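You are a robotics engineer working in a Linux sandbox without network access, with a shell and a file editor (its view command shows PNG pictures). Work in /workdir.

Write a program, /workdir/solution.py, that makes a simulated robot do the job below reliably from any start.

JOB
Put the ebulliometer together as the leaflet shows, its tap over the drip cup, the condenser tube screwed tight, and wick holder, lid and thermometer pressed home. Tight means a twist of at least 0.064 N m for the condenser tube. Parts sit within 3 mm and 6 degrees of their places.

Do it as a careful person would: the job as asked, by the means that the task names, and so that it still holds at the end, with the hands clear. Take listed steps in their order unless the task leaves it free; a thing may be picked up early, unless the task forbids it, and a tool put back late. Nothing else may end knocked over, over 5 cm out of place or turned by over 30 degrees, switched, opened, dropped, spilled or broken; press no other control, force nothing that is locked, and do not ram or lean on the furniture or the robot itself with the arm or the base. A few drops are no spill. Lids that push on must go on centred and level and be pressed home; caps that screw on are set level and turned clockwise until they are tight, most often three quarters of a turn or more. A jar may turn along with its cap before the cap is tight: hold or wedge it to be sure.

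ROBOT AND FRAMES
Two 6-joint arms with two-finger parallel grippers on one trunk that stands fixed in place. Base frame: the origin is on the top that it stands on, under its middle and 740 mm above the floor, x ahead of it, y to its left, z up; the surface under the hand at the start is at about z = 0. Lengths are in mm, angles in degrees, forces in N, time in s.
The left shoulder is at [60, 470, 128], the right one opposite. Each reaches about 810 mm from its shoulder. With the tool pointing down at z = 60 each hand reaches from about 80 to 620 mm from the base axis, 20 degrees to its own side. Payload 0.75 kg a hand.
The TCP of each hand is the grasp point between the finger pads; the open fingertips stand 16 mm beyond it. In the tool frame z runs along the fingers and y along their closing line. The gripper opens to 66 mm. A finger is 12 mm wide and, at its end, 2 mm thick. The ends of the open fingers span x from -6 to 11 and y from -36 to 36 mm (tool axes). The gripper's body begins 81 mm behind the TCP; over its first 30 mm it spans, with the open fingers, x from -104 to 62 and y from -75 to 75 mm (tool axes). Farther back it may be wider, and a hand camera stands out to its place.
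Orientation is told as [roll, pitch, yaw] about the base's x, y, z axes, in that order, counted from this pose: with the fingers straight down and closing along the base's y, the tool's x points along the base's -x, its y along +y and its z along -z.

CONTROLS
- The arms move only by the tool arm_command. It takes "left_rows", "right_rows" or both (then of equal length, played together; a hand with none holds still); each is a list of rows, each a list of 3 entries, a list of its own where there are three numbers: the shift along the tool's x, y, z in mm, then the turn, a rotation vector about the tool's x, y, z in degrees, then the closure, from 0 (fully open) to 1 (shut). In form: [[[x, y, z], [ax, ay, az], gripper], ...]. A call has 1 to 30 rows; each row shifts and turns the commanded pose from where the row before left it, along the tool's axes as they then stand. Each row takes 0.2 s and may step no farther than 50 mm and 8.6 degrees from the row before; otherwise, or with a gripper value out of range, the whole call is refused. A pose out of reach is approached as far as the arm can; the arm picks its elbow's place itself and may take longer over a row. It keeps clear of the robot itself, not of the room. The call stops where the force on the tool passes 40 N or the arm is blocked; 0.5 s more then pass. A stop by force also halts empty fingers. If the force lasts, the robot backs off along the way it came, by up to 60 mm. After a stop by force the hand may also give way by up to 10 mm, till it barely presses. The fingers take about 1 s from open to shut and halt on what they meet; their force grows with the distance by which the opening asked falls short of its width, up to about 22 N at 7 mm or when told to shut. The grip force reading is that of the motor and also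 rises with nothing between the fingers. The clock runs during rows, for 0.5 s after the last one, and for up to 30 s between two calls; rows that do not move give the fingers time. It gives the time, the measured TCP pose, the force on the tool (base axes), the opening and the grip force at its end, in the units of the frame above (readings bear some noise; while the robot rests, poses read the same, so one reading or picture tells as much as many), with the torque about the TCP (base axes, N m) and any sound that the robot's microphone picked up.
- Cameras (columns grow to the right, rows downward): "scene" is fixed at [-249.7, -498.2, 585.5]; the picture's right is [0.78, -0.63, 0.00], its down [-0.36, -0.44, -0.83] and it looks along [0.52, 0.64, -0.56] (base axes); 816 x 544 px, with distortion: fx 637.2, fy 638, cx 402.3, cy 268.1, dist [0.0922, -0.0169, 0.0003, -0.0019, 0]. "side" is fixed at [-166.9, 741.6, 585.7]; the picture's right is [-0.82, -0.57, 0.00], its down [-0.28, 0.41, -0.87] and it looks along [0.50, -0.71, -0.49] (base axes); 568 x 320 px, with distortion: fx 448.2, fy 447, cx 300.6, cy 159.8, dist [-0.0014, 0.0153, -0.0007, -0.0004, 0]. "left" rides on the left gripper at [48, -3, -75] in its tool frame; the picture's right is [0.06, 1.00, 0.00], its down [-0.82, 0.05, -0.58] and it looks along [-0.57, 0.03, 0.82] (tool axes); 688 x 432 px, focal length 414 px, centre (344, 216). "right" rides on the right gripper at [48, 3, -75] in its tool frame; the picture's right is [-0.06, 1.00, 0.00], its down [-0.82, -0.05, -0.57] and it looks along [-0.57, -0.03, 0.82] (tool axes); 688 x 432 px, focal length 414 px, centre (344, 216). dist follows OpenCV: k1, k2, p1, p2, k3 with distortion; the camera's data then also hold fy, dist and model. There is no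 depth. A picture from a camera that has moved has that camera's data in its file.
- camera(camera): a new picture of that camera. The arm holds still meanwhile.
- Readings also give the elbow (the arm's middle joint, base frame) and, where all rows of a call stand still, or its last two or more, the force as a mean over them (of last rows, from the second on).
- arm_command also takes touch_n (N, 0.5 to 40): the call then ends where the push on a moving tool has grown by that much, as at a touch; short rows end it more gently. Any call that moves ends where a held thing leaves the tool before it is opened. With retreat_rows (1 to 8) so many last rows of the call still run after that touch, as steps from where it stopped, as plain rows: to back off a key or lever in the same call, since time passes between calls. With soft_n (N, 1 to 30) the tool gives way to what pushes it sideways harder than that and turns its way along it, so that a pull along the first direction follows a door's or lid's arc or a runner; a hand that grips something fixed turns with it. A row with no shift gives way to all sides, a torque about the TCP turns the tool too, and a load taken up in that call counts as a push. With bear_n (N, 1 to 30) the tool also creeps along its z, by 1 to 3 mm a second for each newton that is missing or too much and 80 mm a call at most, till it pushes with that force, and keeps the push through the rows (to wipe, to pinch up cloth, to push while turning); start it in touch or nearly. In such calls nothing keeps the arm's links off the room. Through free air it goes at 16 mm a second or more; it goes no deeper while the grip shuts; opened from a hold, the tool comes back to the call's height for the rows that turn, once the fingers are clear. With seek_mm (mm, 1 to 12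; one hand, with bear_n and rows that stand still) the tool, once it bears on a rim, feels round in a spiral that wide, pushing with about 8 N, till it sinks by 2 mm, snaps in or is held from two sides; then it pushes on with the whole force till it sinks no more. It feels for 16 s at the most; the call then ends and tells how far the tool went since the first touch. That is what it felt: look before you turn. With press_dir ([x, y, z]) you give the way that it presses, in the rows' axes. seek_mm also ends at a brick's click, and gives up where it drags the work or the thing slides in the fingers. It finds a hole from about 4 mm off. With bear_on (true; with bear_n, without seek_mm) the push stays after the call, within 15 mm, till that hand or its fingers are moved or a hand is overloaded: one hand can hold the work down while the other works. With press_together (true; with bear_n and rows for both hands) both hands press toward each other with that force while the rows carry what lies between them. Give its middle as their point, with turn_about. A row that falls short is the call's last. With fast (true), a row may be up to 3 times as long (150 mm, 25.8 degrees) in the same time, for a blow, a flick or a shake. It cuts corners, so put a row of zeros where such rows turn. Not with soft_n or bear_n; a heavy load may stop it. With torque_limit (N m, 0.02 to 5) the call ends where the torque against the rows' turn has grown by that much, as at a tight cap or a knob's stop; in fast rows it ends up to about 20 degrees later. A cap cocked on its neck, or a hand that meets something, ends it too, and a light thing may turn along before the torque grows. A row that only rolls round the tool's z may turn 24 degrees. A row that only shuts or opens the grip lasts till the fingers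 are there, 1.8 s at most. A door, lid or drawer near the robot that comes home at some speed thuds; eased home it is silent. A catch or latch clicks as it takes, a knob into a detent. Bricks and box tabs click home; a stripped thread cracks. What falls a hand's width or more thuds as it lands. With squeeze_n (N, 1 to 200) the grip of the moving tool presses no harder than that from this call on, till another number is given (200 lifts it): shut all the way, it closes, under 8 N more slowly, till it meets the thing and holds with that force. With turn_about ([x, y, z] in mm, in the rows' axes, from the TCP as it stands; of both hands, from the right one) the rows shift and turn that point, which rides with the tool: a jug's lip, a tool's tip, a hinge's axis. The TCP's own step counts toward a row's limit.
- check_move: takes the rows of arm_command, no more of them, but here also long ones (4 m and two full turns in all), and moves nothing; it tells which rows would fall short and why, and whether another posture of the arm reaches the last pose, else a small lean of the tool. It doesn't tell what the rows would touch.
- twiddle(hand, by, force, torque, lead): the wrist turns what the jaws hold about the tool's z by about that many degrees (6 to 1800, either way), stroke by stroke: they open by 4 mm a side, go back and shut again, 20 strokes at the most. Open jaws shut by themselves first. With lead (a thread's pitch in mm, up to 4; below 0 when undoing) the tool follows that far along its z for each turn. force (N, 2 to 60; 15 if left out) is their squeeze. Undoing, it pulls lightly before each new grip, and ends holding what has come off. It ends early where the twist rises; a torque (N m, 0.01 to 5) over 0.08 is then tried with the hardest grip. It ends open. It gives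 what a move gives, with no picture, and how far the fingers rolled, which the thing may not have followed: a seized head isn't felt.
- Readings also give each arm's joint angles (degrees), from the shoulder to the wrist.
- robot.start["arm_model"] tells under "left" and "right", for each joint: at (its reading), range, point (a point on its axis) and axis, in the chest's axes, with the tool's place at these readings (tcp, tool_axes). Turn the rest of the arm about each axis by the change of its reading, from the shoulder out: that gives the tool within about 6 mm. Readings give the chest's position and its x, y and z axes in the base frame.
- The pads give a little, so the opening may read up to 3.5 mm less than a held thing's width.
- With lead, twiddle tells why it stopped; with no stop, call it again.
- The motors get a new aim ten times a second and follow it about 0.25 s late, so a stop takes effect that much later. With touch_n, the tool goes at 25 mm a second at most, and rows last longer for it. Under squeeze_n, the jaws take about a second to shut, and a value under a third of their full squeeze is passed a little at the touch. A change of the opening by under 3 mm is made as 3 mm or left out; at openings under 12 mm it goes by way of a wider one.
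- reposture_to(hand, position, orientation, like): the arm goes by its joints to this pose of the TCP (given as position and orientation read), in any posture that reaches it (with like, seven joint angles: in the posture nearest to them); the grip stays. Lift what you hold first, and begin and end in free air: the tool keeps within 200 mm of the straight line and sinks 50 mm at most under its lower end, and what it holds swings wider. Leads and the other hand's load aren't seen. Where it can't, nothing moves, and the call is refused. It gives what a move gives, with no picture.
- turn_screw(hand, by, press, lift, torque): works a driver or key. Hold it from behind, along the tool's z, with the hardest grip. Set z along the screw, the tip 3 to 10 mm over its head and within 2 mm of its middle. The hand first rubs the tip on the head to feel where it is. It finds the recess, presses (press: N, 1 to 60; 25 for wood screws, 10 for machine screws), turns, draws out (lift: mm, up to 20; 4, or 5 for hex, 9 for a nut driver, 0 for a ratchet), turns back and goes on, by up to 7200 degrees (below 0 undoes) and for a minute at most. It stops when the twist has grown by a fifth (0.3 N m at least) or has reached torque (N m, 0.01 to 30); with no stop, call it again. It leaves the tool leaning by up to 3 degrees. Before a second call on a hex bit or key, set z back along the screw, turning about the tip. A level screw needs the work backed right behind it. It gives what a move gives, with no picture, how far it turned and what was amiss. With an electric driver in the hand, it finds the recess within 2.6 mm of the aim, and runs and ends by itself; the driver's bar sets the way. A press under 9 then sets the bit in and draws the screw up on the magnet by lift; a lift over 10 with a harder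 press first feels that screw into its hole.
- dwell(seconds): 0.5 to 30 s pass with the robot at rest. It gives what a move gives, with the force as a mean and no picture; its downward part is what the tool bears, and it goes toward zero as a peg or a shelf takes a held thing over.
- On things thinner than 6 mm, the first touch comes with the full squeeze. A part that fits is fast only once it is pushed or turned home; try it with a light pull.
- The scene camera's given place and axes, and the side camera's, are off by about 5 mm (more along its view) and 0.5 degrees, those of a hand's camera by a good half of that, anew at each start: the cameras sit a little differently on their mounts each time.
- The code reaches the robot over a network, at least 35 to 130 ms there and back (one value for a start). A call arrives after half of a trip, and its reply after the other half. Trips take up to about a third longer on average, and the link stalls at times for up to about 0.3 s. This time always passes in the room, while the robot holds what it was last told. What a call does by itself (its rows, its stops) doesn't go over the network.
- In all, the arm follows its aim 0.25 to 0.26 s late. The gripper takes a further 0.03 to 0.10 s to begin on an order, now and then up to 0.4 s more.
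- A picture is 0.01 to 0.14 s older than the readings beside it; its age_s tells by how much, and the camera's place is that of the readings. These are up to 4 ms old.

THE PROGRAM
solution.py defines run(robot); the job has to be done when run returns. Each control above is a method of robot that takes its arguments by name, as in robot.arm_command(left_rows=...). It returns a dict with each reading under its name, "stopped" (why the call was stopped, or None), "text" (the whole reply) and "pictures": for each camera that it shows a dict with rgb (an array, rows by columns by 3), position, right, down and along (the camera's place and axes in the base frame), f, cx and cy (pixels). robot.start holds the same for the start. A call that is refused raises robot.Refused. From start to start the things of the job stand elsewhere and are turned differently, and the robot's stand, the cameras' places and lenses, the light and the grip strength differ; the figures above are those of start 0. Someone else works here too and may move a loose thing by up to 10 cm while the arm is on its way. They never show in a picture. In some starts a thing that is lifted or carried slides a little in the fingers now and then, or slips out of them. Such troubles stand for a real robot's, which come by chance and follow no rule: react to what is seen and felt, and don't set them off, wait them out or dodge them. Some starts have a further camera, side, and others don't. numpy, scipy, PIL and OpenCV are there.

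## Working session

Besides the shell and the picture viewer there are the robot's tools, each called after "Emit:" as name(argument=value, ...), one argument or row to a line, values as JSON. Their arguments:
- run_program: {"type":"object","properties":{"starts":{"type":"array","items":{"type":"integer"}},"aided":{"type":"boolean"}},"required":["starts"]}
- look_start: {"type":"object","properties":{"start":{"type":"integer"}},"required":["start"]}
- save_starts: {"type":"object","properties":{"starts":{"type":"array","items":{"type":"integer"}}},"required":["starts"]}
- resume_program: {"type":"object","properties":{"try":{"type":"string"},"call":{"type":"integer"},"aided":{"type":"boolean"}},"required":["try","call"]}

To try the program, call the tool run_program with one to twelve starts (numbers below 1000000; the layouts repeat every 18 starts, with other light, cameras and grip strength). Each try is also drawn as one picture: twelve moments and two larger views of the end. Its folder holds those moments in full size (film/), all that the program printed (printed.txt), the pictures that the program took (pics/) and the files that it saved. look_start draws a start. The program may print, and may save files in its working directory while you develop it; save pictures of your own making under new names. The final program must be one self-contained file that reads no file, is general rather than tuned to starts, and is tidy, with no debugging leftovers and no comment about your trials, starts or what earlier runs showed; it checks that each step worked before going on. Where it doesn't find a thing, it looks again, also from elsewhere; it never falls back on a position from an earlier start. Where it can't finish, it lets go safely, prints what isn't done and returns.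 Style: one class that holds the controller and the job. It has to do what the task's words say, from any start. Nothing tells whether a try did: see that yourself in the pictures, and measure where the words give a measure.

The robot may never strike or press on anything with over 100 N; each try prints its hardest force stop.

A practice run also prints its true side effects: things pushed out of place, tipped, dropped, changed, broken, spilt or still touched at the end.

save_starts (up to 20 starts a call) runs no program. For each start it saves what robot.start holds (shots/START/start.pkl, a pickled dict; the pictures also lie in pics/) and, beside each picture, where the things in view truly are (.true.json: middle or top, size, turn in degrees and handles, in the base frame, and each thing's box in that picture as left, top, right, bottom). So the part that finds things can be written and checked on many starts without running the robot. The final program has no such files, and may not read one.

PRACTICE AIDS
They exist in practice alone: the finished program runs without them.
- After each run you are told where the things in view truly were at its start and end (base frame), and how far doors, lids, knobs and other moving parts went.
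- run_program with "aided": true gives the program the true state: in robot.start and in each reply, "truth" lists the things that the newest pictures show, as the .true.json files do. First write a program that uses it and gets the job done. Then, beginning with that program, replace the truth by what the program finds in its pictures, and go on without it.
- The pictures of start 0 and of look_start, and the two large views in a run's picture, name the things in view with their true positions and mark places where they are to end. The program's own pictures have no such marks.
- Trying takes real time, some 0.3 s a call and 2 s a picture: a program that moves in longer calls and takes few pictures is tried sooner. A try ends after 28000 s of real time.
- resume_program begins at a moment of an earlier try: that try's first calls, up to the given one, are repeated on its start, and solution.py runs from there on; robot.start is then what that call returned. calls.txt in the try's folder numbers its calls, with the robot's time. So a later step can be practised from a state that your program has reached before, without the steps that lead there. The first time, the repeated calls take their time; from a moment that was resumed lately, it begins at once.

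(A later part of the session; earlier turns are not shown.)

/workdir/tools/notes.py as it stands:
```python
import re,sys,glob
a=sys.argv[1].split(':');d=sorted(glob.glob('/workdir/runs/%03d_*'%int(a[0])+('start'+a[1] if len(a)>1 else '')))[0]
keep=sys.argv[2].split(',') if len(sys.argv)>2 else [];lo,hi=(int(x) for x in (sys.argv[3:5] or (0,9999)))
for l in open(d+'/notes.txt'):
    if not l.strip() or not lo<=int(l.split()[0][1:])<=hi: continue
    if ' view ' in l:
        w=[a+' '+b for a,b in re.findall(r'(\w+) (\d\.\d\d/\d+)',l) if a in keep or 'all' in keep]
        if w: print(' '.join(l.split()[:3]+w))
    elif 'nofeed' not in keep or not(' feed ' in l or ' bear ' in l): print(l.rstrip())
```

Emit:
run_program(
  starts=[0,2,3,4],
  aided=true,
)

```text
start 0: the program ran to its end; ended at 811 s after 651 calls; force stops 0; side effects: none; picture: runs/016_start0/film.png
truly, at the start (base frame, mm): ebulliometer foot middle [296.0, 75.0, 13.0], turned -175.0 degrees; spirit lamp middle [57.0, 181.0, 17.0], turned 129.0 degrees; slotted chimney middle [184.0, 220.0, 38.0], turned 87.0 degrees; copper boiler middle [430.0, 406.0, 47.0], turned 84.0 degrees; cooling jacket middle [424.0, -185.0, 31.0], turned 99.0 degrees; drip cup middle [170.0, 126.0, 19.0], turned -131.0 degrees; wick holder middle [297.0, -74.0, 38.0], turned -87.0 degrees; condenser tube middle [300.0, -139.0, 74.0], turned -87.0 degrees; jacket lid middle [150.0, -221.0, 7.0], turned -138.0 degrees; thermometer middle [304.0, -204.0, 105.0], turned -87.0 degrees; thermometer holder middle [300.0, -139.0, 17.0], turned -87.0 degrees; ebulliometer leaflet middle [518.0, 74.0, 133.0], turned -87.0 degrees
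truly, at the end (base frame, mm): ebulliometer foot middle [296.0, 75.0, 13.0], turned -175.0 degrees; spirit lamp middle [296.0, 55.0, 32.0], turned -61.0 degrees; slotted chimney middle [187.0, 220.0, 38.0], turned 100.0 degrees; copper boiler middle [430.0, 406.0, 47.0], turned 84.0 degrees; cooling jacket middle [424.0, -185.0, 31.0], turned 99.0 degrees; drip cup middle [292.0, 117.0, 34.0], turned -122.0 degrees; wick holder middle [296.0, 55.0, 53.0], turned -24.0 degrees; condenser tube middle [300.0, -140.0, 74.0], turned -87.0 degrees; jacket lid middle [150.0, -221.0, 7.0], turned -138.0 degrees; thermometer middle [304.0, -205.0, 105.0], turned -87.0 degrees
lost set()
Trying again: the chimney does not go in.
Trying again: the chimney does not go in.
Trying again: the chimney does not go in.
Trying again: the chimney does not go in.
Trying again: the chimney does not go in.
Not done: fitting the chimney, fitting the boiler, fitting the tube, screwing the tube tight, fitting the jacket, fitting the lid, fitting the thermometer.

start 2: the program ran to its end; ended at 834 s after 610 calls; force stops 0; side effects: none; picture: runs/016_start2/film.png
truly, at the start (base frame, mm): ebulliometer foot middle [268.0, 20.0, 13.0], turned 107.0 degrees; spirit lamp middle [69.0, 301.0, 17.0], turned 177.0 degrees; slotted chimney middle [422.0, 172.0, 38.0], turned -158.0 degrees; copper boiler middle [287.0, 284.0, 47.0], turned 26.0 degrees; cooling jacket middle [360.0, -239.0, 31.0], turned 179.0 degrees; drip cup middle [54.0, 71.0, 19.0], turned -73.0 degrees; wick holder middle [269.0, -177.0, 38.0], turned -80.0 degrees; condenser tube middle [280.0, -241.0, 74.0], turned -80.0 degrees; jacket lid middle [59.0, -190.0, 7.0], turned -15.0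 degrees; thermometer middle [292.0, -305.0, 105.0], turned -80.0 degrees; thermometer holder middle [280.0, -241.0, 17.0], turned -80.0 degrees; ebulliometer leaflet middle [584.0, -80.0, 133.0], turned -91.0 degrees
truly, at the end (base frame, mm): ebulliometer foot middle [268.0, 20.0, 13.0], turned 107.0 degrees; spirit lamp middle [69.0, 301.0, 17.0], turned 177.0 degrees; slotted chimney middle [422.0, 172.0, 38.0], turned -158.0 degrees; copper boiler middle [287.0, 284.0, 47.0], turned 26.0 degrees; cooling jacket middle [360.0, -239.0, 31.0], turned 179.0 degrees; drip cup middle [54.0, 71.0, 19.0], turned -73.0 degrees; wick holder middle [269.0, -177.0, 38.0], turned -80.0 degrees; condenser tube middle [280.0, -241.0, 74.0], turned -80.0 degrees; jacket lid middle [59.0, -190.0, 7.0], turned -15.0 degrees; thermometer middle [292.0, -305.0, 105.0], turned -80.0 degrees; thermometer holder middle [280.0, -241.0, 17.0], turned -80.0 degrees; ebulliometer leaflet middle [584.0, -80.0, 133.0], turned -91.0 degrees
lost {'lamp'}
Trying again: the lamp is nowhere to be seen.
Trying again: the lamp is nowhere to be seen.
Trying again: the lamp is nowhere to be seen.
Trying again: the lamp is nowhere to be seen.
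Trying again: the lamp is nowhere to be seen.
Trying again: the lamp is nowhere to be seen.
Trying again: the lamp is nowhere to be seen.
Trying again: the lamp is nowhere to be seen.
Trying again: the lamp is nowhere to be seen.
Trying again: the lamp is nowhere to be seen.
Trying again: the lamp is nowhere to be seen.
Trying again: the lamp is nowhere to be seen.
Trying again: the lamp is nowhere to be seen.
Trying again: the lamp is nowhere to be seen.
Trying again: the lamp is nowhere to be seen.
Not done: fitting the lamp, fitting the cup, fitting the wick, fitting the chimney, fitting the boiler, fitting the tube, screwing the tube tight, fitting the jacket, fitting the lid, fitting the thermometer.

start 3: the program ran to its end; ended at 834 s after 574 calls; force stops 0; side effects: none; picture: runs/016_start3/film.png
truly, at the start (base frame, mm): ebulliometer foot middle [86.0, -221.0, 13.0], turned 31.0 degrees; spirit lamp middle [399.0, 134.0, 17.0], turned 35.0 degrees; slotted chimney middle [267.0, 260.0, 38.0], turned -65.0 degrees; copper boiler middle [284.0, 170.0, 47.0], turned 87.0 degrees; cooling jacket middle [398.0, -199.0, 31.0], turned 82.0 degrees; drip cup middle [39.0, 80.0, 19.0], turned 114.0 degrees; wick holder middle [289.0, -172.0, 38.0], turned -94.0 degrees; condenser tube middle [285.0, -237.0, 74.0], turned -94.0 degrees; jacket lid middle [199.0, -60.0, 7.0], turned 53.0 degrees; thermometer middle [281.0, -302.0, 105.0], turned -94.0 degrees; thermometer holder middle [285.0, -237.0, 17.0], turned -94.0 degrees
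truly, at the end (base frame, mm): ebulliometer foot middle [86.0, -221.0, 13.0], turned 31.0 degrees; spirit lamp middle [75.0, -202.0, 32.0], turned 12.0 degrees; slotted chimney middle [76.0, -203.0, 53.0], turned 31.0 degrees; copper boiler middle [86.0, -217.0, 119.0], turned 30.0 degrees; cooling jacket middle [66.0, -208.0, 204.0], turned -137.0 degrees; drip cup middle [108.0, -257.0, 34.0], turned -92.0 degrees; wick holder middle [75.0, -202.0, 53.0], turned 121.0 degrees; condenser tube middle [66.0, -209.0, 199.0], turned 61.0 degrees; jacket lid middle [66.0, -208.0, 234.0], turned -7.0 degrees; thermometer middle [94.0, -193.0, 236.0], turned -90.0 degrees; thermometer holder middle [285.0, -239.0, 17.0], turned -93.0 degrees
lost set()
Trying again: the lamp is not where it was.
The ebulliometer is assembled.

start 4: the program ran to its end; ended at 848 s after 595 calls; force stops 0; side effects: none; picture: runs/016_start4/film.png
truly, at the start (base frame, mm): ebulliometer foot middle [298.0, 221.0, 13.0], turned -21.0 degrees; spirit lamp middle [286.0, 70.0, 17.0], turned -8.0 degrees; slotted chimney middle [107.0, 147.0, 38.0], turned 40.0 degrees; copper boiler middle [305.0, 504.0, 47.0], turned 62.0 degrees; cooling jacket middle [48.0, 229.0, 31.0], turned -158.0 degrees; drip cup middle [323.0, 589.0, 19.0], turned -8.0 degrees; wick holder middle [305.0, -87.0, 38.0], turned -80.0 degrees; condenser tube middle [317.0, -151.0, 74.0], turned -80.0 degrees; jacket lid middle [494.0, -184.0, 7.0], turned -27.0 degrees; thermometer middle [328.0, -215.0, 105.0], turned -80.0 degrees; ebulliometer leaflet middle [532.0, 300.0, 133.0], turned -88.0 degrees; thermometer holder middle [317.0, -151.0, 17.0], turned -80.0 degrees
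truly, at the end (base frame, mm): ebulliometer foot middle [298.0, 221.0, 13.0], turned -21.0 degrees; spirit lamp middle [307.0, 238.0, 32.0], turned -144.0 degrees; slotted chimney middle [307.0, 239.0, 53.0], turned -23.0 degrees; copper boiler middle [301.0, 222.0, 119.0], turned -22.0 degrees; cooling jacket middle [295.0, 242.0, 204.0], turned 13.0 degrees; drip cup middle [284.0, 182.0, 34.0], turned 109.0 degrees; condenser tube middle [295.0, 242.0, 199.0], turned -121.0 degrees; jacket lid middle [295.0, 242.0, 234.0], turned -25.0 degrees; thermometer middle [325.0, 230.0, 236.0], turned -111.0 degrees; ebulliometer leaflet middle [532.0, 300.0, 133.0], turned -88.0 degrees
lost set()
The ebulliometer is assembled.
```

```bash
cd /workdir; for k in 0 2 3 4; do echo == $k; python3 tools/notes.py 16:$k nofeed | cut -c1-150 | grep -v 'CHECKP\| stroke \| arrived \| snug \| back '; done
```

```text
== 0
#40 80s plan lamp left lean 15 price 0.9 way [  0.   0. -55.]
#67 144s hover lamp w[ 1.9  0.7 20.7] a[-0.3  0.4  0. ] sd 0.58 T[ 1.3  0.9 20.3] tilt 0 yaw 115 F[ 0.6 -0.3  0.5] gap 17.7
#78 157s fed lamp w[ 1.  -1.4  0.6] a[-0.4 -0.1  0. ] sd 0.96 T[ 1.3 -1.1  0.3] tilt 0 yaw 115 F[-2.2  3.5  8.8] gap 17.7
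#87 174s released lamp w[ 1.1 -0.5  0.7] a[-0.3  0.2  0. ] sd 0.76 T[ 1.3 -0.1  0.3] tilt 0 yaw 115
#87 174s plan cup left lean 0 price 1.0 way [  0.   0. -55.]
#112 223s hover cup w[ 1.9  1.2 20. ] a[-0.1  0.3  0. ] sd 0.58 T[ 1.7  1.2 19.3] tilt 2 yaw 54 F[-0.5 -0.4  0.6] gap 30.9
#122 236s fed cup w[ 0.9 -1.1 -1.5] a[2.8 1.3 0. ] sd 0.93 T[0.7 0.2 0.3] tilt 0 yaw 53 F[-3.2  3.5  7.9] gap 30.9
#131 249s released cup w[-0.2  0.5  0.2] a[ 0.2 -0.2  0. ] sd 0.72 T[-0.3  0.2  0.3] tilt 0 yaw 53
#131 249s plan wick right lean 30 price 2.4 way [  0.   0. -55.]
#157 306s hover wick w[ 1.8  0.7 21. ] a[2.1 0.2 0. ] sd 0.72 T[ 2.  2. 19.] tilt 7 yaw 36 F[-0.8 -2.6 -0.1] gap 17.7
#166 317s fed wick w[0.8 0.7 4.2] a[-0.6  0.   0. ] sd 1.64 T[1. 1. 2.] tilt 7 yaw 37 F[-1.  -3.3  7.4] gap 17.7
#169 STOP None HEARD snap
#170 323s pressed wick w[-1.  -0.3  0.1] a[-0.1 -0.3  0. ] sd 2.15 T[ 1.  0. -1.] tilt 3 yaw 37 F[ 2.5  6.1 17.5] gap 17.7
#181 342s released wick w[-1.1 -0.5  0.2] a[3.9 0.3 0. ] sd 0.79 T[0. 0. 0.] tilt 2 yaw 37
#181 342s plan chimney left lean 30 price 5.7 way [  0.   0. -55.]
#203 386s hover chimney w[-1.2 -0.5 21.7] a[-0.4 -0.2  0.1] sd 0.48 T[-1.7 -1.1 22. ] tilt 0 yaw -97 F[ 0.5 -0.4  1.3] gap 57.2
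#210 394s fed chimney w[ 0.7 -0.9 10.7] a[-0.7  0.7  0.8] sd 0.77 T[-0.7 -2.1 11. ] tilt 1 yaw -96 F[ 1.  -2.2  8.3] gap 56.9
#217 409s hover chimney w[ 3.2  0.6 24.3] a[ 0.1  0.5 -1.2] sd 0.51 T[ 2.3 -0.1 24. ] tilt 1 yaw -97 F[ 1.2 -2.8 -3.9] gap 56.9
#226 419s fed chimney w[-0.1 -1.1 10.6] a[0.  0.3 0.6] sd 0.76 T[-0.7 -1.1 11. ] tilt 0 yaw -95 F[ 1.2 -1.   8.2] gap 56.9
#233 435s hover chimney w[ 1.   1.3 24. ] a[-0.4  0.  -0.1] sd 0.52 T[ 0.3  0.9 24. ] tilt 0 yaw -96 F[ 1.7 -1.9 -4. ] gap 56.9
#241 445s fed chimney w[-2.1  0.7 10.7] a[-1.1  0.6 -0.7] sd 0.80 T[-2.7 -1.1 10. ] tilt 1 yaw -96 F[ 2.4 -1.9  8.5] gap 56.9
#248 460s hover chimney w[ 2.9  2.  26.1] a[-0.4  0.9  0.4] sd 0.47 T[ 1.3  0.9 26. ] tilt 1 yaw -95 F[ 2.7 -2.9 -2.1] gap 56.9
#258 471s fed chimney w[ 1.6 -2.1 10.9] a[-0.5  0.7  0.5] sd 0.73 T[ 0.3 -3.1 10. ] tilt 1 yaw -95 F[-0.2 -0.9  8. ] gap 56.9
#266 489s hover chimney w[ 1.9 -1.4 26.1] a[-0.1  1.  -1. ] sd 0.44 T[ 1.3 -2.1 25. ] tilt 1 yaw -96 F[ 2.6 -3.9 -3.5] gap 56.9
#275 499s fed chimney w[ 1.4  1.  11.4] a[-0.7  0.4  0.7] sd 0.70 T[ 1.3 -0.1 10. ] tilt 1 yaw -95 F[-3.7  2.5  5.2] gap 56.9
#277 503s TROUBLE  the chimney does not go in
#289 530s hover chimney w[-0.7  0.5 18.6] a[-0.5 -0.2 -0.4] sd 0.40 T[-1.7 -0.1 18. ] tilt 0 yaw -97 F[-2.1  2.2  0.5] gap 56.9
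#297 539s fed chimney w[ 0.7  0.  10.1] a[-2.7  2.8 -0.6] sd 0.65 T[-1.7 -2.1  7. ] tilt 4 yaw -96 F[-0.1  0.6  8.3] gap 56.9
#305 557s hover chimney w[-1.5  0.5 25.8] a[-0.6 -0.2 -0.6] sd 0.42 T[-1.7  0.9 25. ] tilt 0 yaw -96 F[ 4.9 -4.1 -2.3] gap 56.9
#314 565s fed chimney w[ 0.7 -0.6 11.2] a[-0.8  0.5  0.9] sd 0.75 T[ 0.3 -1.1 10. ] tilt 1 yaw -94 F[ 2.  -1.9  8.5] gap 56.9
#322 579s hover chimney w[ 2.3 -0.1 25.4] a[-0.4  1.   0.1] sd 0.42 T[ 1.3 -0.1 24. ] tilt 1 yaw -95 F[ 2.9 -2.2 -3.2] gap 56.9
#330 589s fed chimney w[-0.9 -0.8 11.2] a[ 0.2  1.1 -0.3] sd 0.71 T[-1.7 -0.1 10. ] tilt 1 yaw -95 F[-0.6  0.9  8.6] gap 56.9
#338 605s hover chimney w[ 0.9  0.6 25. ] a[-0.4  0.6 -0.8] sd 0.44 T[ 0.3 -0.1 24. ] tilt 0 yaw -95 F[ 1.4 -2.3 -3.6] gap 56.9
#348 615s fed chimney w[ 0.9 -1.2 10.6] a[-1.5  0.   0.6] sd 0.67 T[ 0.3 -3.1 10. ] tilt 1 yaw -94 F[-2.   0.8  9.1] gap 56.9
#355 627s hover chimney w[ 0.4 -1.1 25.1] a[-0.2  1.4 -2.5] sd 0.43 T[-1.7 -2.1 24. ] tilt 1 yaw -95 F[ 3.9 -4.6 -3. ] gap 56.9
#364 636s fed chimney w[-0.1  0.5 10.9] a[-0.6  0.9 -0.2] sd 0.85 T[-0.7 -0.1 10. ] tilt 1 yaw -92 F[ 0.9 -0.3  9.6] gap 56.9
#366 639s TROUBLE  the chimney does not go in
#377 662s hover chimney w[-3.3 -2.9 24.7] a[ 1.4 -2.2 -0.6] sd 0.38 T[-2.7 -1.1 22. ] tilt 3 yaw -96 F[-0.8  1.5  0.9] gap 56.9
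#385 671s fed chimney w[ 0.2 -0.9 11.5] a[ 0.3 -0.   0.8] sd 0.65 T[-0.7 -0.1 11. ] tilt 1 yaw -95 F[-3.2  2.   8.5] gap 56.9
#392 684s hover chimney w[-1.   0.4 24.1] a[-0.2 -0.2  0.6] sd 0.43 T[-1.7 -0.1 23. ] tilt 1 yaw -96 F[ 3.2 -1.6 -4.2] gap 56.9
#401 694s fed chimney w[ 0.3 -0.6 10.8] a[-1.2  0.7  1.8] sd 0.88 T[-0.7 -1.1 10. ] tilt 1 yaw -96 F[-0.4 -0.5  8.4] gap 56.9
#408 707s hover chimney w[ 2.8  1.5 24.4] a[-0.1 -0.3  1.2] sd 0.43 T[ 2.3  1.9 24. ] tilt 0 yaw -97 F[ 0.3 -0.4 -3.4] gap 56.9
#417 717s fed chimney w[-0.6 -0.5 11.2] a[-0.4  0.6  0.3] sd 0.67 T[-1.7 -1.1 11. ] tilt 0 yaw -97 F[-0.1  0.6  8.6] gap 56.9
#425 732s hover chimney w[ 2.4  0.1 25.5] a[0.4 0.  0.3] sd 0.40 T[ 2.3  0.9 25. ] tilt 0 yaw -97 F[ 3.3 -3.1 -3.9] gap 56.9
#434 739s fed chimney w[ 0.1 -0.5 10.6] a[-1.6  1.1 -0.1] sd 0.74 T[-0.7 -1.1  9. ] tilt 2 yaw -98 F[ 4.2 -3.5  7.9] gap 56.9
#442 753s hover chimney w[ 2.4  1.3 25.9] a[-0.5  0.8 -2. ] sd 0.39 T[ 1.3  0.9 25. ] tilt 1 yaw -98 F[ 1.  -1.  -4.5] gap 56.9
#451 762s fed chimney w[ 1.2 -0.5 11.1] a[-0.8  0.6  0.4] sd 0.67 T[ 0.3 -1.1 10. ] tilt 1 yaw -95 F[-0.7 -0.2  9.7] gap 56.9
#453 764s TROUBLE  the chimney does not go in
#464 785s hover chimney w[-1.8  2.1 27. ] a[ 0.5  0.5 -2.4] sd 0.41 T[-2.7  2.9 26. ] tilt 1 yaw -92 F[0.7 1.2 1.1] gap 56.9
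#473 795s fed chimney w[ 0.4 -0.7 11.1] a[-0.4  0.3  0.1] sd 0.77 T[-0.7 -1.1 11. ] tilt 0 yaw -89 F[ 0.7 -2.1  7.9] gap 56.9
#481 813s hover chimney w[ 2.  -0.4 24.2] a[ 0.4  0.8 -0.3] sd 0.41 T[ 1.3 -0.1 23. ] tilt 1 yaw -89 F[ 3.5 -2.3 -3.7] gap 56.9
#491 824s fed chimney w[-1.3 -0.7 10.8] a[-1.   1.  -0.2] sd 0.65 T[-2.7 -1.1  9. ] tilt 2 yaw -90 F[-0.5 -0.7  7.7] gap 56.9
#499 839s hover chimney w[ 0.5  0.6 24.8] a[-0.5  0.4 -4.1] sd 0.40 T[-0.7 -0.1 25. ] tilt 0 yaw -90 F[ 1.6 -1.4 -3.9] gap 56.9
#508 848s fed chimney w[-2.5  0.3  9.7] a[-3.2  3.7 -0.6] sd 0.77 T[-5.7 -2.1  6. ] tilt 5 yaw -87 F[ 2.5 -3.2  8.6] gap 56.9
#516 862s hover chimney w[ 2.2 -1.  27. ] a[-0.5  1.3 -1.8] sd 0.40 T[ 1.3 -1.1 26. ] tilt 1 yaw -87 F[-2.2  2.3  0.8] gap 56.7
#525 871s fed chimney w[ 0.5 -1.2 11.1] a[-0.5  0.8  0.4] sd 0.67 T[-0.7 -2.1 11. ] tilt 0 yaw -85 F[ 0.1 -2.2  8.5] gap 56.7
#533 885s hover chimney w[-0.3  0.1 24.4] a[-0.2  0.1 -3.4] sd 0.42 T[-0.7 -0.1 24. ] tilt 0 yaw -86 F[ 1.  -1.9 -5. ] gap 56.7
#543 895s fed chimney w[0.  1.4 9.7] a[-2.8  1.   0.3] sd 0.80 T[-0.7 -1.1  8. ] tilt 3 yaw -83 F[-1.7 -0.3  9.3] gap 56.7
#545 898s TROUBLE  the chimney does not go in
#556 918s hover chimney w[ 0.2  1.1 23.8] a[-0.8 -0.1 -0.3] sd 0.38 T[-0.7  0.9 24. ] tilt 1 yaw -86 F[-2.1  1.8  2. ] gap 56.7
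#564 927s fed chimney w[-0.2  0.1 10. ] a[-2.8  2.  -2.2] sd 0.67 T[-1.7 -2.1  8. ] tilt 3 yaw -86 F[ 2.6 -2.5  7.6] gap 56.7
#571 939s hover chimney w[ 0.7  0.8 23.4] a[-0.6  0.2 -3. ] sd 0.40 T[ 0.3 -0.1 23. ] tilt 0 yaw -84 F[ 5.  -2.9 -3.9] gap 56.7
#579 947s fed chimney w[-1.9  0.8 10.1] a[-2.5  1.5 -1.4] sd 0.73 T[-3.7 -1.1  8. ] tilt 3 yaw -82 F[ 2.5 -1.   6.6] gap 56.7
#585 958s hover chimney w[ 2.1  2.7 22.4] a[-0.5  0.3 -0.2] sd 0.43 T[ 1.3  1.9 22. ] tilt 1 yaw -81 F[ 3.3 -1.9 -3.2] gap 56.7
#593 967s fed chimney w[-2.2 -0.3  9.8] a[-2.1  2.6 -1. ] sd 0.68 T[-4.7 -2.1  8. ] tilt 3 yaw -82 F[-1.9  0.1  7.9] gap 56.7
#600 979s hover chimney w[ 1.4  1.7 25.1] a[-0.5  0.3  0.8] sd 0.43 T[ 0.3  0.9 25. ] tilt 1 yaw -81 F[-1.4  0.9  1.5] gap 56.7
#610 990s fed chimney w[ 2.4 -1.3 10.4] a[-0.9 -0.8  0.9] sd 0.74 T[ 2.3 -2.1 10. ] tilt 1 yaw -81 F[-1.2  0.8  9.2] gap 56.7
#617 1002s hover chimney w[-0.7 -0.8 21.8] a[-0.4 -0.1  0.2] sd 0.44 T[-1.7 -1.1 22. ] tilt 0 yaw -82 F[ 2.8 -2.  -5.6] gap 56.7
#625 1010s fed chimney w[ 0.   1.6 10.3] a[-1.4  1.5 -0.2] sd 0.68 T[-1.7  0.9  9. ] tilt 2 yaw -83 F[-0.5  0.4  8.7] gap 56.7
#627 1013s TROUBLE  the chimney does not go in
== 2
#78 137s TROUBLE  the lamp is nowhere to be seen
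#116 188s TROUBLE  the lamp is nowhere to be seen
#154 242s TROUBLE  the lamp is nowhere to be seen
#192 296s TROUBLE  the lamp is nowhere to be seen
#230 350s TROUBLE  the lamp is nowhere to be seen
#268 404s TROUBLE  the lamp is nowhere to be seen
#306 458s TROUBLE  the lamp is nowhere to be seen
#344 507s TROUBLE  the lamp is nowhere to be seen
#382 558s TROUBLE  the lamp is nowhere to be seen
#420 607s TROUBLE  the lamp is nowhere to be seen
#458 655s TROUBLE  the lamp is nowhere to be seen
#496 705s TROUBLE  the lamp is nowhere to be seen
#534 748s TROUBLE  the lamp is nowhere to be seen
#572 796s TROUBLE  the lamp is nowhere to be seen
#610 848s TROUBLE  the lamp is nowhere to be seen
== 3
#40 75s plan lamp left lean 45 price 3.8 way [  0.   0. -55.]
#43 89s TROUBLE  the lamp is not where it was
#52 109s plan lamp left lean 45 price 3.5 way [  0.   0. -55.]
#76 165s hover lamp w[ 1.5  0.3 20.3] a[ 0.4 -0.1  0. ] sd 0.54 T[ 1.3 -0.1 19.3] tilt 0 yaw -19 F[0.7 1.5 1.2] gap 17.9
#85 175s fed lamp w[ 0.2 -0.   0.5] a[-0.3  0.6  0. ] sd 1.09 T[0.3 0.9 0.3] tilt 0 yaw -19 F[ 2.3 -3.6 10. ] gap 17.9
#93 186s released lamp w[-0.6  1.5  0.7] a[-0.1  0.2  0. ] sd 0.65 T[-0.7  1.9  0.3] tilt 0 yaw -19
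#93 186s plan cup right lean 30 price 7.0 way [  0.   0. -55.]
#127 260s hover cup w[ 0.9 -1.2 18.5] a[-0.2 -0.5  0. ] sd 0.60 T[ 0.4 -1.  18.3] tilt 0 yaw -122 F[-0.7 -0.7  1.1] gap 31.6
#138 271s fed cup w[-0.4  0.8 -9.5] a[0.6 0.1 0. ] sd 1.09 T[-0.6  0.   0.3] tilt 0 yaw -123 F[ 0.7 -2.6  7.7] gap 30.8
#150 290s released cup w[ 0.9 -0.2  0.2] a[ 0.2 -0.5  0. ] sd 0.76 T[0.4 0.  0.3] tilt 0 yaw -123
#150 291s plan wick right lean 30 price 2.0 way [  0.   0. -55.]
#177 340s hover wick w[-2.1  0.3 20.7] a[-2.   0.1  0. ] sd 0.78 T[-3.  0. 19.] tilt 6 yaw 109 F[0.7 1.  1.1] gap 17.6
#185 STOP None HEARD snap
#188 354s fed wick w[ 0.5  0.6 -0.1] a[0.3 0.4 0. ] sd 1.04 T[0. 0. 0.] tilt 0 yaw 109 F[ 2.  -0.6 12.8] gap 17.6
#189 355s pressed wick w[0.8 0.9 0. ] a[0.  0.3 0. ] sd 1.15 T[0. 0. 0.] tilt 0 yaw 109 F[ 2.  -0.6 12.8] gap 17.6
#207 383s released wick w[ 0.1 -0.4  0.2] a[-1.1  2.4  0. ] sd 0.79 T[0. 0. 0.] tilt 0 yaw 109
#207 383s plan chimney left lean 45 price 16.2 way [  0.   0. -55.]
#230 435s hover chimney w[-0.3 -3.  31.6] a[-0.7  0.4  0. ] sd 0.45 T[-0.7 -2.1 31. ] tilt 1 yaw 0 F[ 0.7 -0.5  2.3] gap 56.6
#244 451s fed chimney w[-0.4 -1.4  0.3] a[ 0.1 -0.2 -1.4] sd 0.76 T[-0.7 -1.1  0. ] tilt 0 yaw -1 F[ 0.8 -2.4  7.5] gap 56.6
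#253 466s released chimney w[-0.1 -1.3  0.1] a[-0.1 -0.2 -0.2] sd 0.47 T[-0.7 -1.1  0. ] tilt 0 yaw 0
#253 466s plan boiler right lean 45 price 11.3 way [  0.   0. -55.]
#283 518s hover boiler w[ 0.5  0.2 27.5] a[-0.3 -0.1 -0.2] sd 0.53 T[ 0.2  0.6 26.9] tilt 1 yaw 0 F[-0.9  1.1 -0.5] gap 58.1
#296 532s fed boiler w[ 0.3 -0.6 -0.1] a[-0.   0.1  0.4] sd 0.85 T[ 0.2 -1.4 -0.1] tilt 0 yaw 0 F[-1.  -0.5  8.5] gap 58.1
#305 544s released boiler w[-0.2 -0.4 -0.3] a[ 0.2 -0.1  0.2] sd 0.57 T[ 0.2 -1.4 -0.1] tilt 0 yaw 0
#305 544s plan tube right lean 30 price 2.0 way [  0.   0. -55.]
#337 599s hover tube w[-0.   1.4 27.4] a[ 1.7 -1.   0. ] sd 0.64 T[-0.1 -0.9 27.4] tilt 3 yaw 30 F[1.6 3.1 3.2] gap 8.6
#347 608s fed tube w[0.8 1.6 5.2] a[ 0.5 -0.5  0. ] sd 0.97 T[-0.1 -0.9  5.4] tilt 0 yaw 30 F[-1.   2.7  7.5] gap 8.6
#355 619s released tube w[-0.2  1.   4.7] a[0.  0.2 0. ] sd 0.72 T[0.9 0.1 5.4] tilt 0 yaw 30
#355 619s plan tube right lean 0 price 15.2 way [ 48.   0. -22.]
#409 724s screwed chimney w[1.1 0.9 0.6] a[-0.3  0.5 -4.7] sd 0.90 T[0.3 0.9 0. ] tilt 0 yaw 1
#409 724s screwed boiler w[ 0.4 -0.4 -0.7] a[ 0.6 -0.4  5.2] sd 0.98 T[ 1.2  0.6 -0.1] tilt 0 yaw -1
#409 724s screwed tube w[0.9 1.  0.2] a[-0.4 -0.8  0. ] sd 0.78 T[-0.1  0.1  0.4] tilt 0 yaw 30
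#409 725s plan jacket right lean 30 price 1.7 way [  0.   0. -55.]
#438 770s hover jacket w[-0.5  0.3 86.9] a[0.3 0.5 0. ] sd 0.86 T[ 0.   1.  86.7] tilt 0 yaw 162 F[0.  2.9 2.3] gap 35.1
#456 792s fed jacket w[-0.8  1.4 -0.2] a[0.1 0.3 0. ] sd 1.11 T[ 0.   1.  -0.3] tilt 0 yaw 162 F[-0.3  1.5  9.2] gap 34.7
#466 807s released jacket w[-0.4  1.4  0.1] a[-0.4  0.7  0. ] sd 0.75 T[ 0.   1.  -0.3] tilt 0 yaw 162
#466 808s plan lid right lean 15 price 1.8 way [  0.   0. -55.]
#494 858s hover lid w[ 0.1 -0.2 24.6] a[ 0.1 -0.1  0. ] sd 0.76 T[ 0.   0.  24.7] tilt 0 yaw 130 F[0.  2.7 0.6] gap 41.7
#505 873s fed lid w[0.2 0.2 1.1] a[-0.7 -0.7  0. ] sd 1.19 T[0.  0.  0.7] tilt 1 yaw 130 F[0.5 1.  6.2] gap 41.7
#507 STOP None HEARD snap
#508 878s pressed lid w[ 0.1  0.  -0.1] a[-0.4  0.1  0. ] sd 1.37 T[ 0.   0.  -0.3] tilt 0 yaw 130 F[-0.1 -2.  13.8] gap 41.7
#519 894s released lid w[-0.1  0.2 -0. ] a[-0.2  0.   0. ] sd 0.79 T[ 0.   0.  -0.3] tilt 0 yaw 130
#519 894s plan thermometer right lean 45 price 2.1 way [ 48.   0. -22.]
#548 949s hover thermometer w[-0.   1.1 29.9] a[ 0.6 -0.5  0. ] sd 0.58 T[ 0.  -1.2 30.4] tilt 1 yaw -119 F[1.8 2.5 1.5] gap 5.9
#559 965s fed thermometer w[0.4 0.8 5.6] a[-0.4  0.5  0. ] sd 1.45 T[0.  0.8 5.4] tilt 1 yaw -120 F[-0.2  0.6  7.7] gap 5.9
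#562 STOP None HEARD snap
#563 973s pressed thermometer w[-0.4 -0.2 -0.1] a[0.2 0.9 0. ] sd 1.80 T[ 1.  -0.2  0.4] tilt 0 yaw -120 F[ 0.  -0.8 21. ] gap 5.9
#571 986s released thermometer w[-0.1  0.4 -0.2] a[0.3 0.1 0. ] sd 0.71 T[ 0.  -0.2  0.4] tilt 0 yaw -120
== 4
#40 82s plan lamp left lean 15 price 0.7 way [  0.   0. -55.]
#71 149s hover lamp w[ 1.3 -0.7 21.1] a[0.7 0.2 0. ] sd 0.59 T[ 1.8 -0.7 20.3] tilt 1 yaw -122 F[-1.2  1.7  0.3] gap 17.8
#81 161s fed lamp w[ 0.3 -1.5  0.3] a[-0.1  0.1  0. ] sd 1.16 T[ 0.8 -1.7  0.3] tilt 0 yaw -123 F[ 1.7 -0.2 11. ] gap 17.8
#91 175s released lamp w[ 0.7 -1.2  0.5] a[-0.2 -0.   0. ] sd 0.74 T[ 0.8 -1.7  0.3] tilt 0 yaw -123
#91 175s plan cup left lean 15 price 1.2 way [  0.   0. -55.]
#122 239s hover cup w[-1.3 -0.  17.8] a[-0.5  1.   0. ] sd 0.58 T[-0.9  0.2 17.3] tilt 1 yaw 128 F[ 0.7 -0.3  0.5] gap 31.0
#133 251s fed cup w[ 2.1  0.3 -7. ] a[ 0.2 -0.3  0. ] sd 1.63 T[1.1 0.2 0.3] tilt 0 yaw 130 F[-0.2 -0.5  9.5] gap 30.4
#145 268s released cup w[1.  0.2 0.3] a[-0.3 -0.6  0. ] sd 0.74 T[1.1 0.2 0.3] tilt 0 yaw 130
#145 268s plan wick left lean 30 price 2.5 way [  0.   0. -55.]
#177 326s hover wick w[-1.5 -1.2 19.7] a[2.4 1.6 0. ] sd 0.72 T[-1. -1. 18.] tilt 6 yaw 32 F[-0.7 -0.1  1.9] gap 17.4
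#185 STOP None HEARD snap
#188 341s fed wick w[ 0.7  0.3 -0.3] a[2.4 1.  0. ] sd 1.32 T[-1.  0.  0.] tilt 2 yaw 32 F[-3.6  3.6 12.8] gap 17.4
#189 342s pressed wick w[ 1.4  1.1 -0.4] a[3.9 1.8 0. ] sd 1.61 T[-1.  0.  0.] tilt 2 yaw 32 F[-3.6  3.6 12.8] gap 17.4
#202 365s released wick w[0.6 0.8 0.3] a[3.8 2.3 0. ] sd 0.78 T[-1.  0.  0.] tilt 1 yaw 32
#202 365s plan chimney left lean 15 price 5.5 way [  0.   0. -55.]
#225 415s hover chimney w[ 0.2  1.7 21.3] a[ 0.1 -0.1 -0.1] sd 0.45 T[ 0.8  2.3 21. ] tilt 0 yaw 0 F[ 1.  -0.8  1. ] gap 56.5
#236 428s fed chimney w[-0.2 -1.   0.2] a[0.3 0.1 0.5] sd 0.72 T[ 0.8 -0.7  0. ] tilt 0 yaw 0 F[-1.8  0.7  9. ] gap 56.5
#245 442s released chimney w[-0.  -1.1  0.3] a[0.1 0.  0.3] sd 0.48 T[ 0.8 -0.7  0. ] tilt 0 yaw 0
#245 442s plan boiler left lean 30 price 6.1 way [  0.   0. -55.]
#270 490s hover boiler w[ 1.1  2.8 25.9] a[ 0.8 -0.   0.3] sd 0.56 T[ 0.4  1.8 25.9] tilt 0 yaw -1 F[-0.9  0.1 -0.9] gap 58.1
#282 502s fed boiler w[1.1 0.9 0.1] a[ 0.4 -0.  -0.4] sd 0.84 T[ 0.6 -0.4 -0.1] tilt 0 yaw -2 F[-3.1  0.6 11. ] gap 58.1
#291 518s released boiler w[ 0.9  0.7 -0.4] a[-0.1  0.1 -1.2] sd 0.61 T[ 0.6 -0.4 -0.1] tilt 0 yaw -2
#291 518s plan tube left lean 45 price 2.8 way [  0.   0. -55.]
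#320 569s hover tube w[ 1.1 -2.  21.8] a[0.9 0.2 0. ] sd 0.64 T[ 1.3 -2.7 22.4] tilt 1 yaw -105 F[-0.7 -0.4  1.3] gap 8.6
#329 579s fed tube w[ 0.7 -0.8  4.6] a[-0.2  0.2  0. ] sd 1.31 T[ 0.3 -0.7  5.4] tilt 1 yaw -104 F[-2.3  1.2  7.5] gap 8.6
#337 591s released tube w[-0.  -0.5  4.4] a[-0.5 -0.   0. ] sd 0.77 T[0.3 0.3 5.4] tilt 0 yaw -104
#337 591s plan tube left lean 0 price 15.2 way [ 48.   0. -22.]
#395 697s screwed chimney w[ 0.4 -1.3  0.2] a[ 0.4  0.3 -1.5] sd 0.49 T[ 0.8 -0.7  0. ] tilt 0 yaw -1
#395 697s screwed boiler w[ 0.5 -0.  -0.2] a[-0.3 -0.1  1.9] sd 0.59 T[ 1.4 -1.2 -0.1] tilt 0 yaw -0
#395 697s screwed tube w[ 0.  -0.2 -0.1] a[-0.4 -0.2  0. ] sd 0.72 T[-0.3 -0.6  0.4] tilt 0 yaw -99
#395 698s plan jacket left lean 30 price 1.9 way [  0.   0. -55.]
#424 749s hover jacket w[-0.3  0.4 87.4] a[0.1 0.2 0. ] sd 0.86 T[-1.   0.  86.7] tilt 0 yaw 136 F[ 1.9 -2.2  1. ] gap 34.7
#442 770s fed jacket w[ 1.4 -2.3  0.3] a[-0.   0.1  0. ] sd 1.12 T[ 0.  -1.  -0.3] tilt 1 yaw 135 F[-1.5  0.6  9.1] gap 34.7
#454 789s released jacket w[ 0.3 -0.6 -0.7] a[-0.6  1.1  0. ] sd 0.78 T[ 0.   0.  -0.3] tilt 0 yaw 134
#454 790s plan lid right lean 30 price 3.0 way [  0.   0. -55.]
#489 837s plan lid left lean 15 price 1.4 way [  0.   0. -55.]
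#517 884s hover lid w[ 0.9 -0.4 24.8] a[-0.7  0.   0. ] sd 0.83 T[ 1.  -1.  23.7] tilt 1 yaw -37 F[ 2.8 -2.6  2.2] gap 41.4
#528 897s fed lid w[ 0.6 -1.4  1.1] a[-0.4 -0.2  0. ] sd 1.06 T[ 0.  -1.   0.7] tilt 1 yaw -38 F[-1.2  2.2  7.4] gap 41.4
#530 STOP None HEARD snap
#531 903s pressed lid w[-0.1  0.2  0. ] a[ 0.6 -0.2  0. ] sd 1.15 T[ 0.   1.  -0.3] tilt 1 yaw -38 F[-0.9 -0.1 15.8] gap 41.4
#545 924s released lid w[-0.1 -0.3  0.2] a[ 0.4 -0.3  0. ] sd 0.83 T[ 0.   0.  -0.3] tilt 0 yaw -38
#545 924s plan thermometer left lean 60 price 5.7 way [  0.   0. -55.]
#571 981s hover thermometer w[ 1.  -0.8 30.6] a[-0.  -0.1  0. ] sd 0.58 T[ 0.  -0.6 31.4] tilt 0 yaw -88 F[ 3.2 -1.8  0.8] gap 5.8
#582 997s fed thermometer w[0.7 0.3 4.8] a[0.8 0.7 0. ] sd 1.56 T[ 1.  -1.6  5.4] tilt 1 yaw -89 F[-0.8  1.3  6.9] gap 5.8
#584 STOP None HEARD snap
#585 1003s pressed thermometer w[ 1.6  1.2 -0.8] a[1.  0.3 0. ] sd 1.97 T[ 1.  -0.6  0.4] tilt 1 yaw -90 F[ 1.2 -1.2 15.7] gap 5.8
#593 1015s released thermometer w[-0.3 -0.3 -0.1] a[-0.   0.5  0. ] sd 0.70 T[ 0.  -0.6  0.4] tilt 1 yaw -89
```

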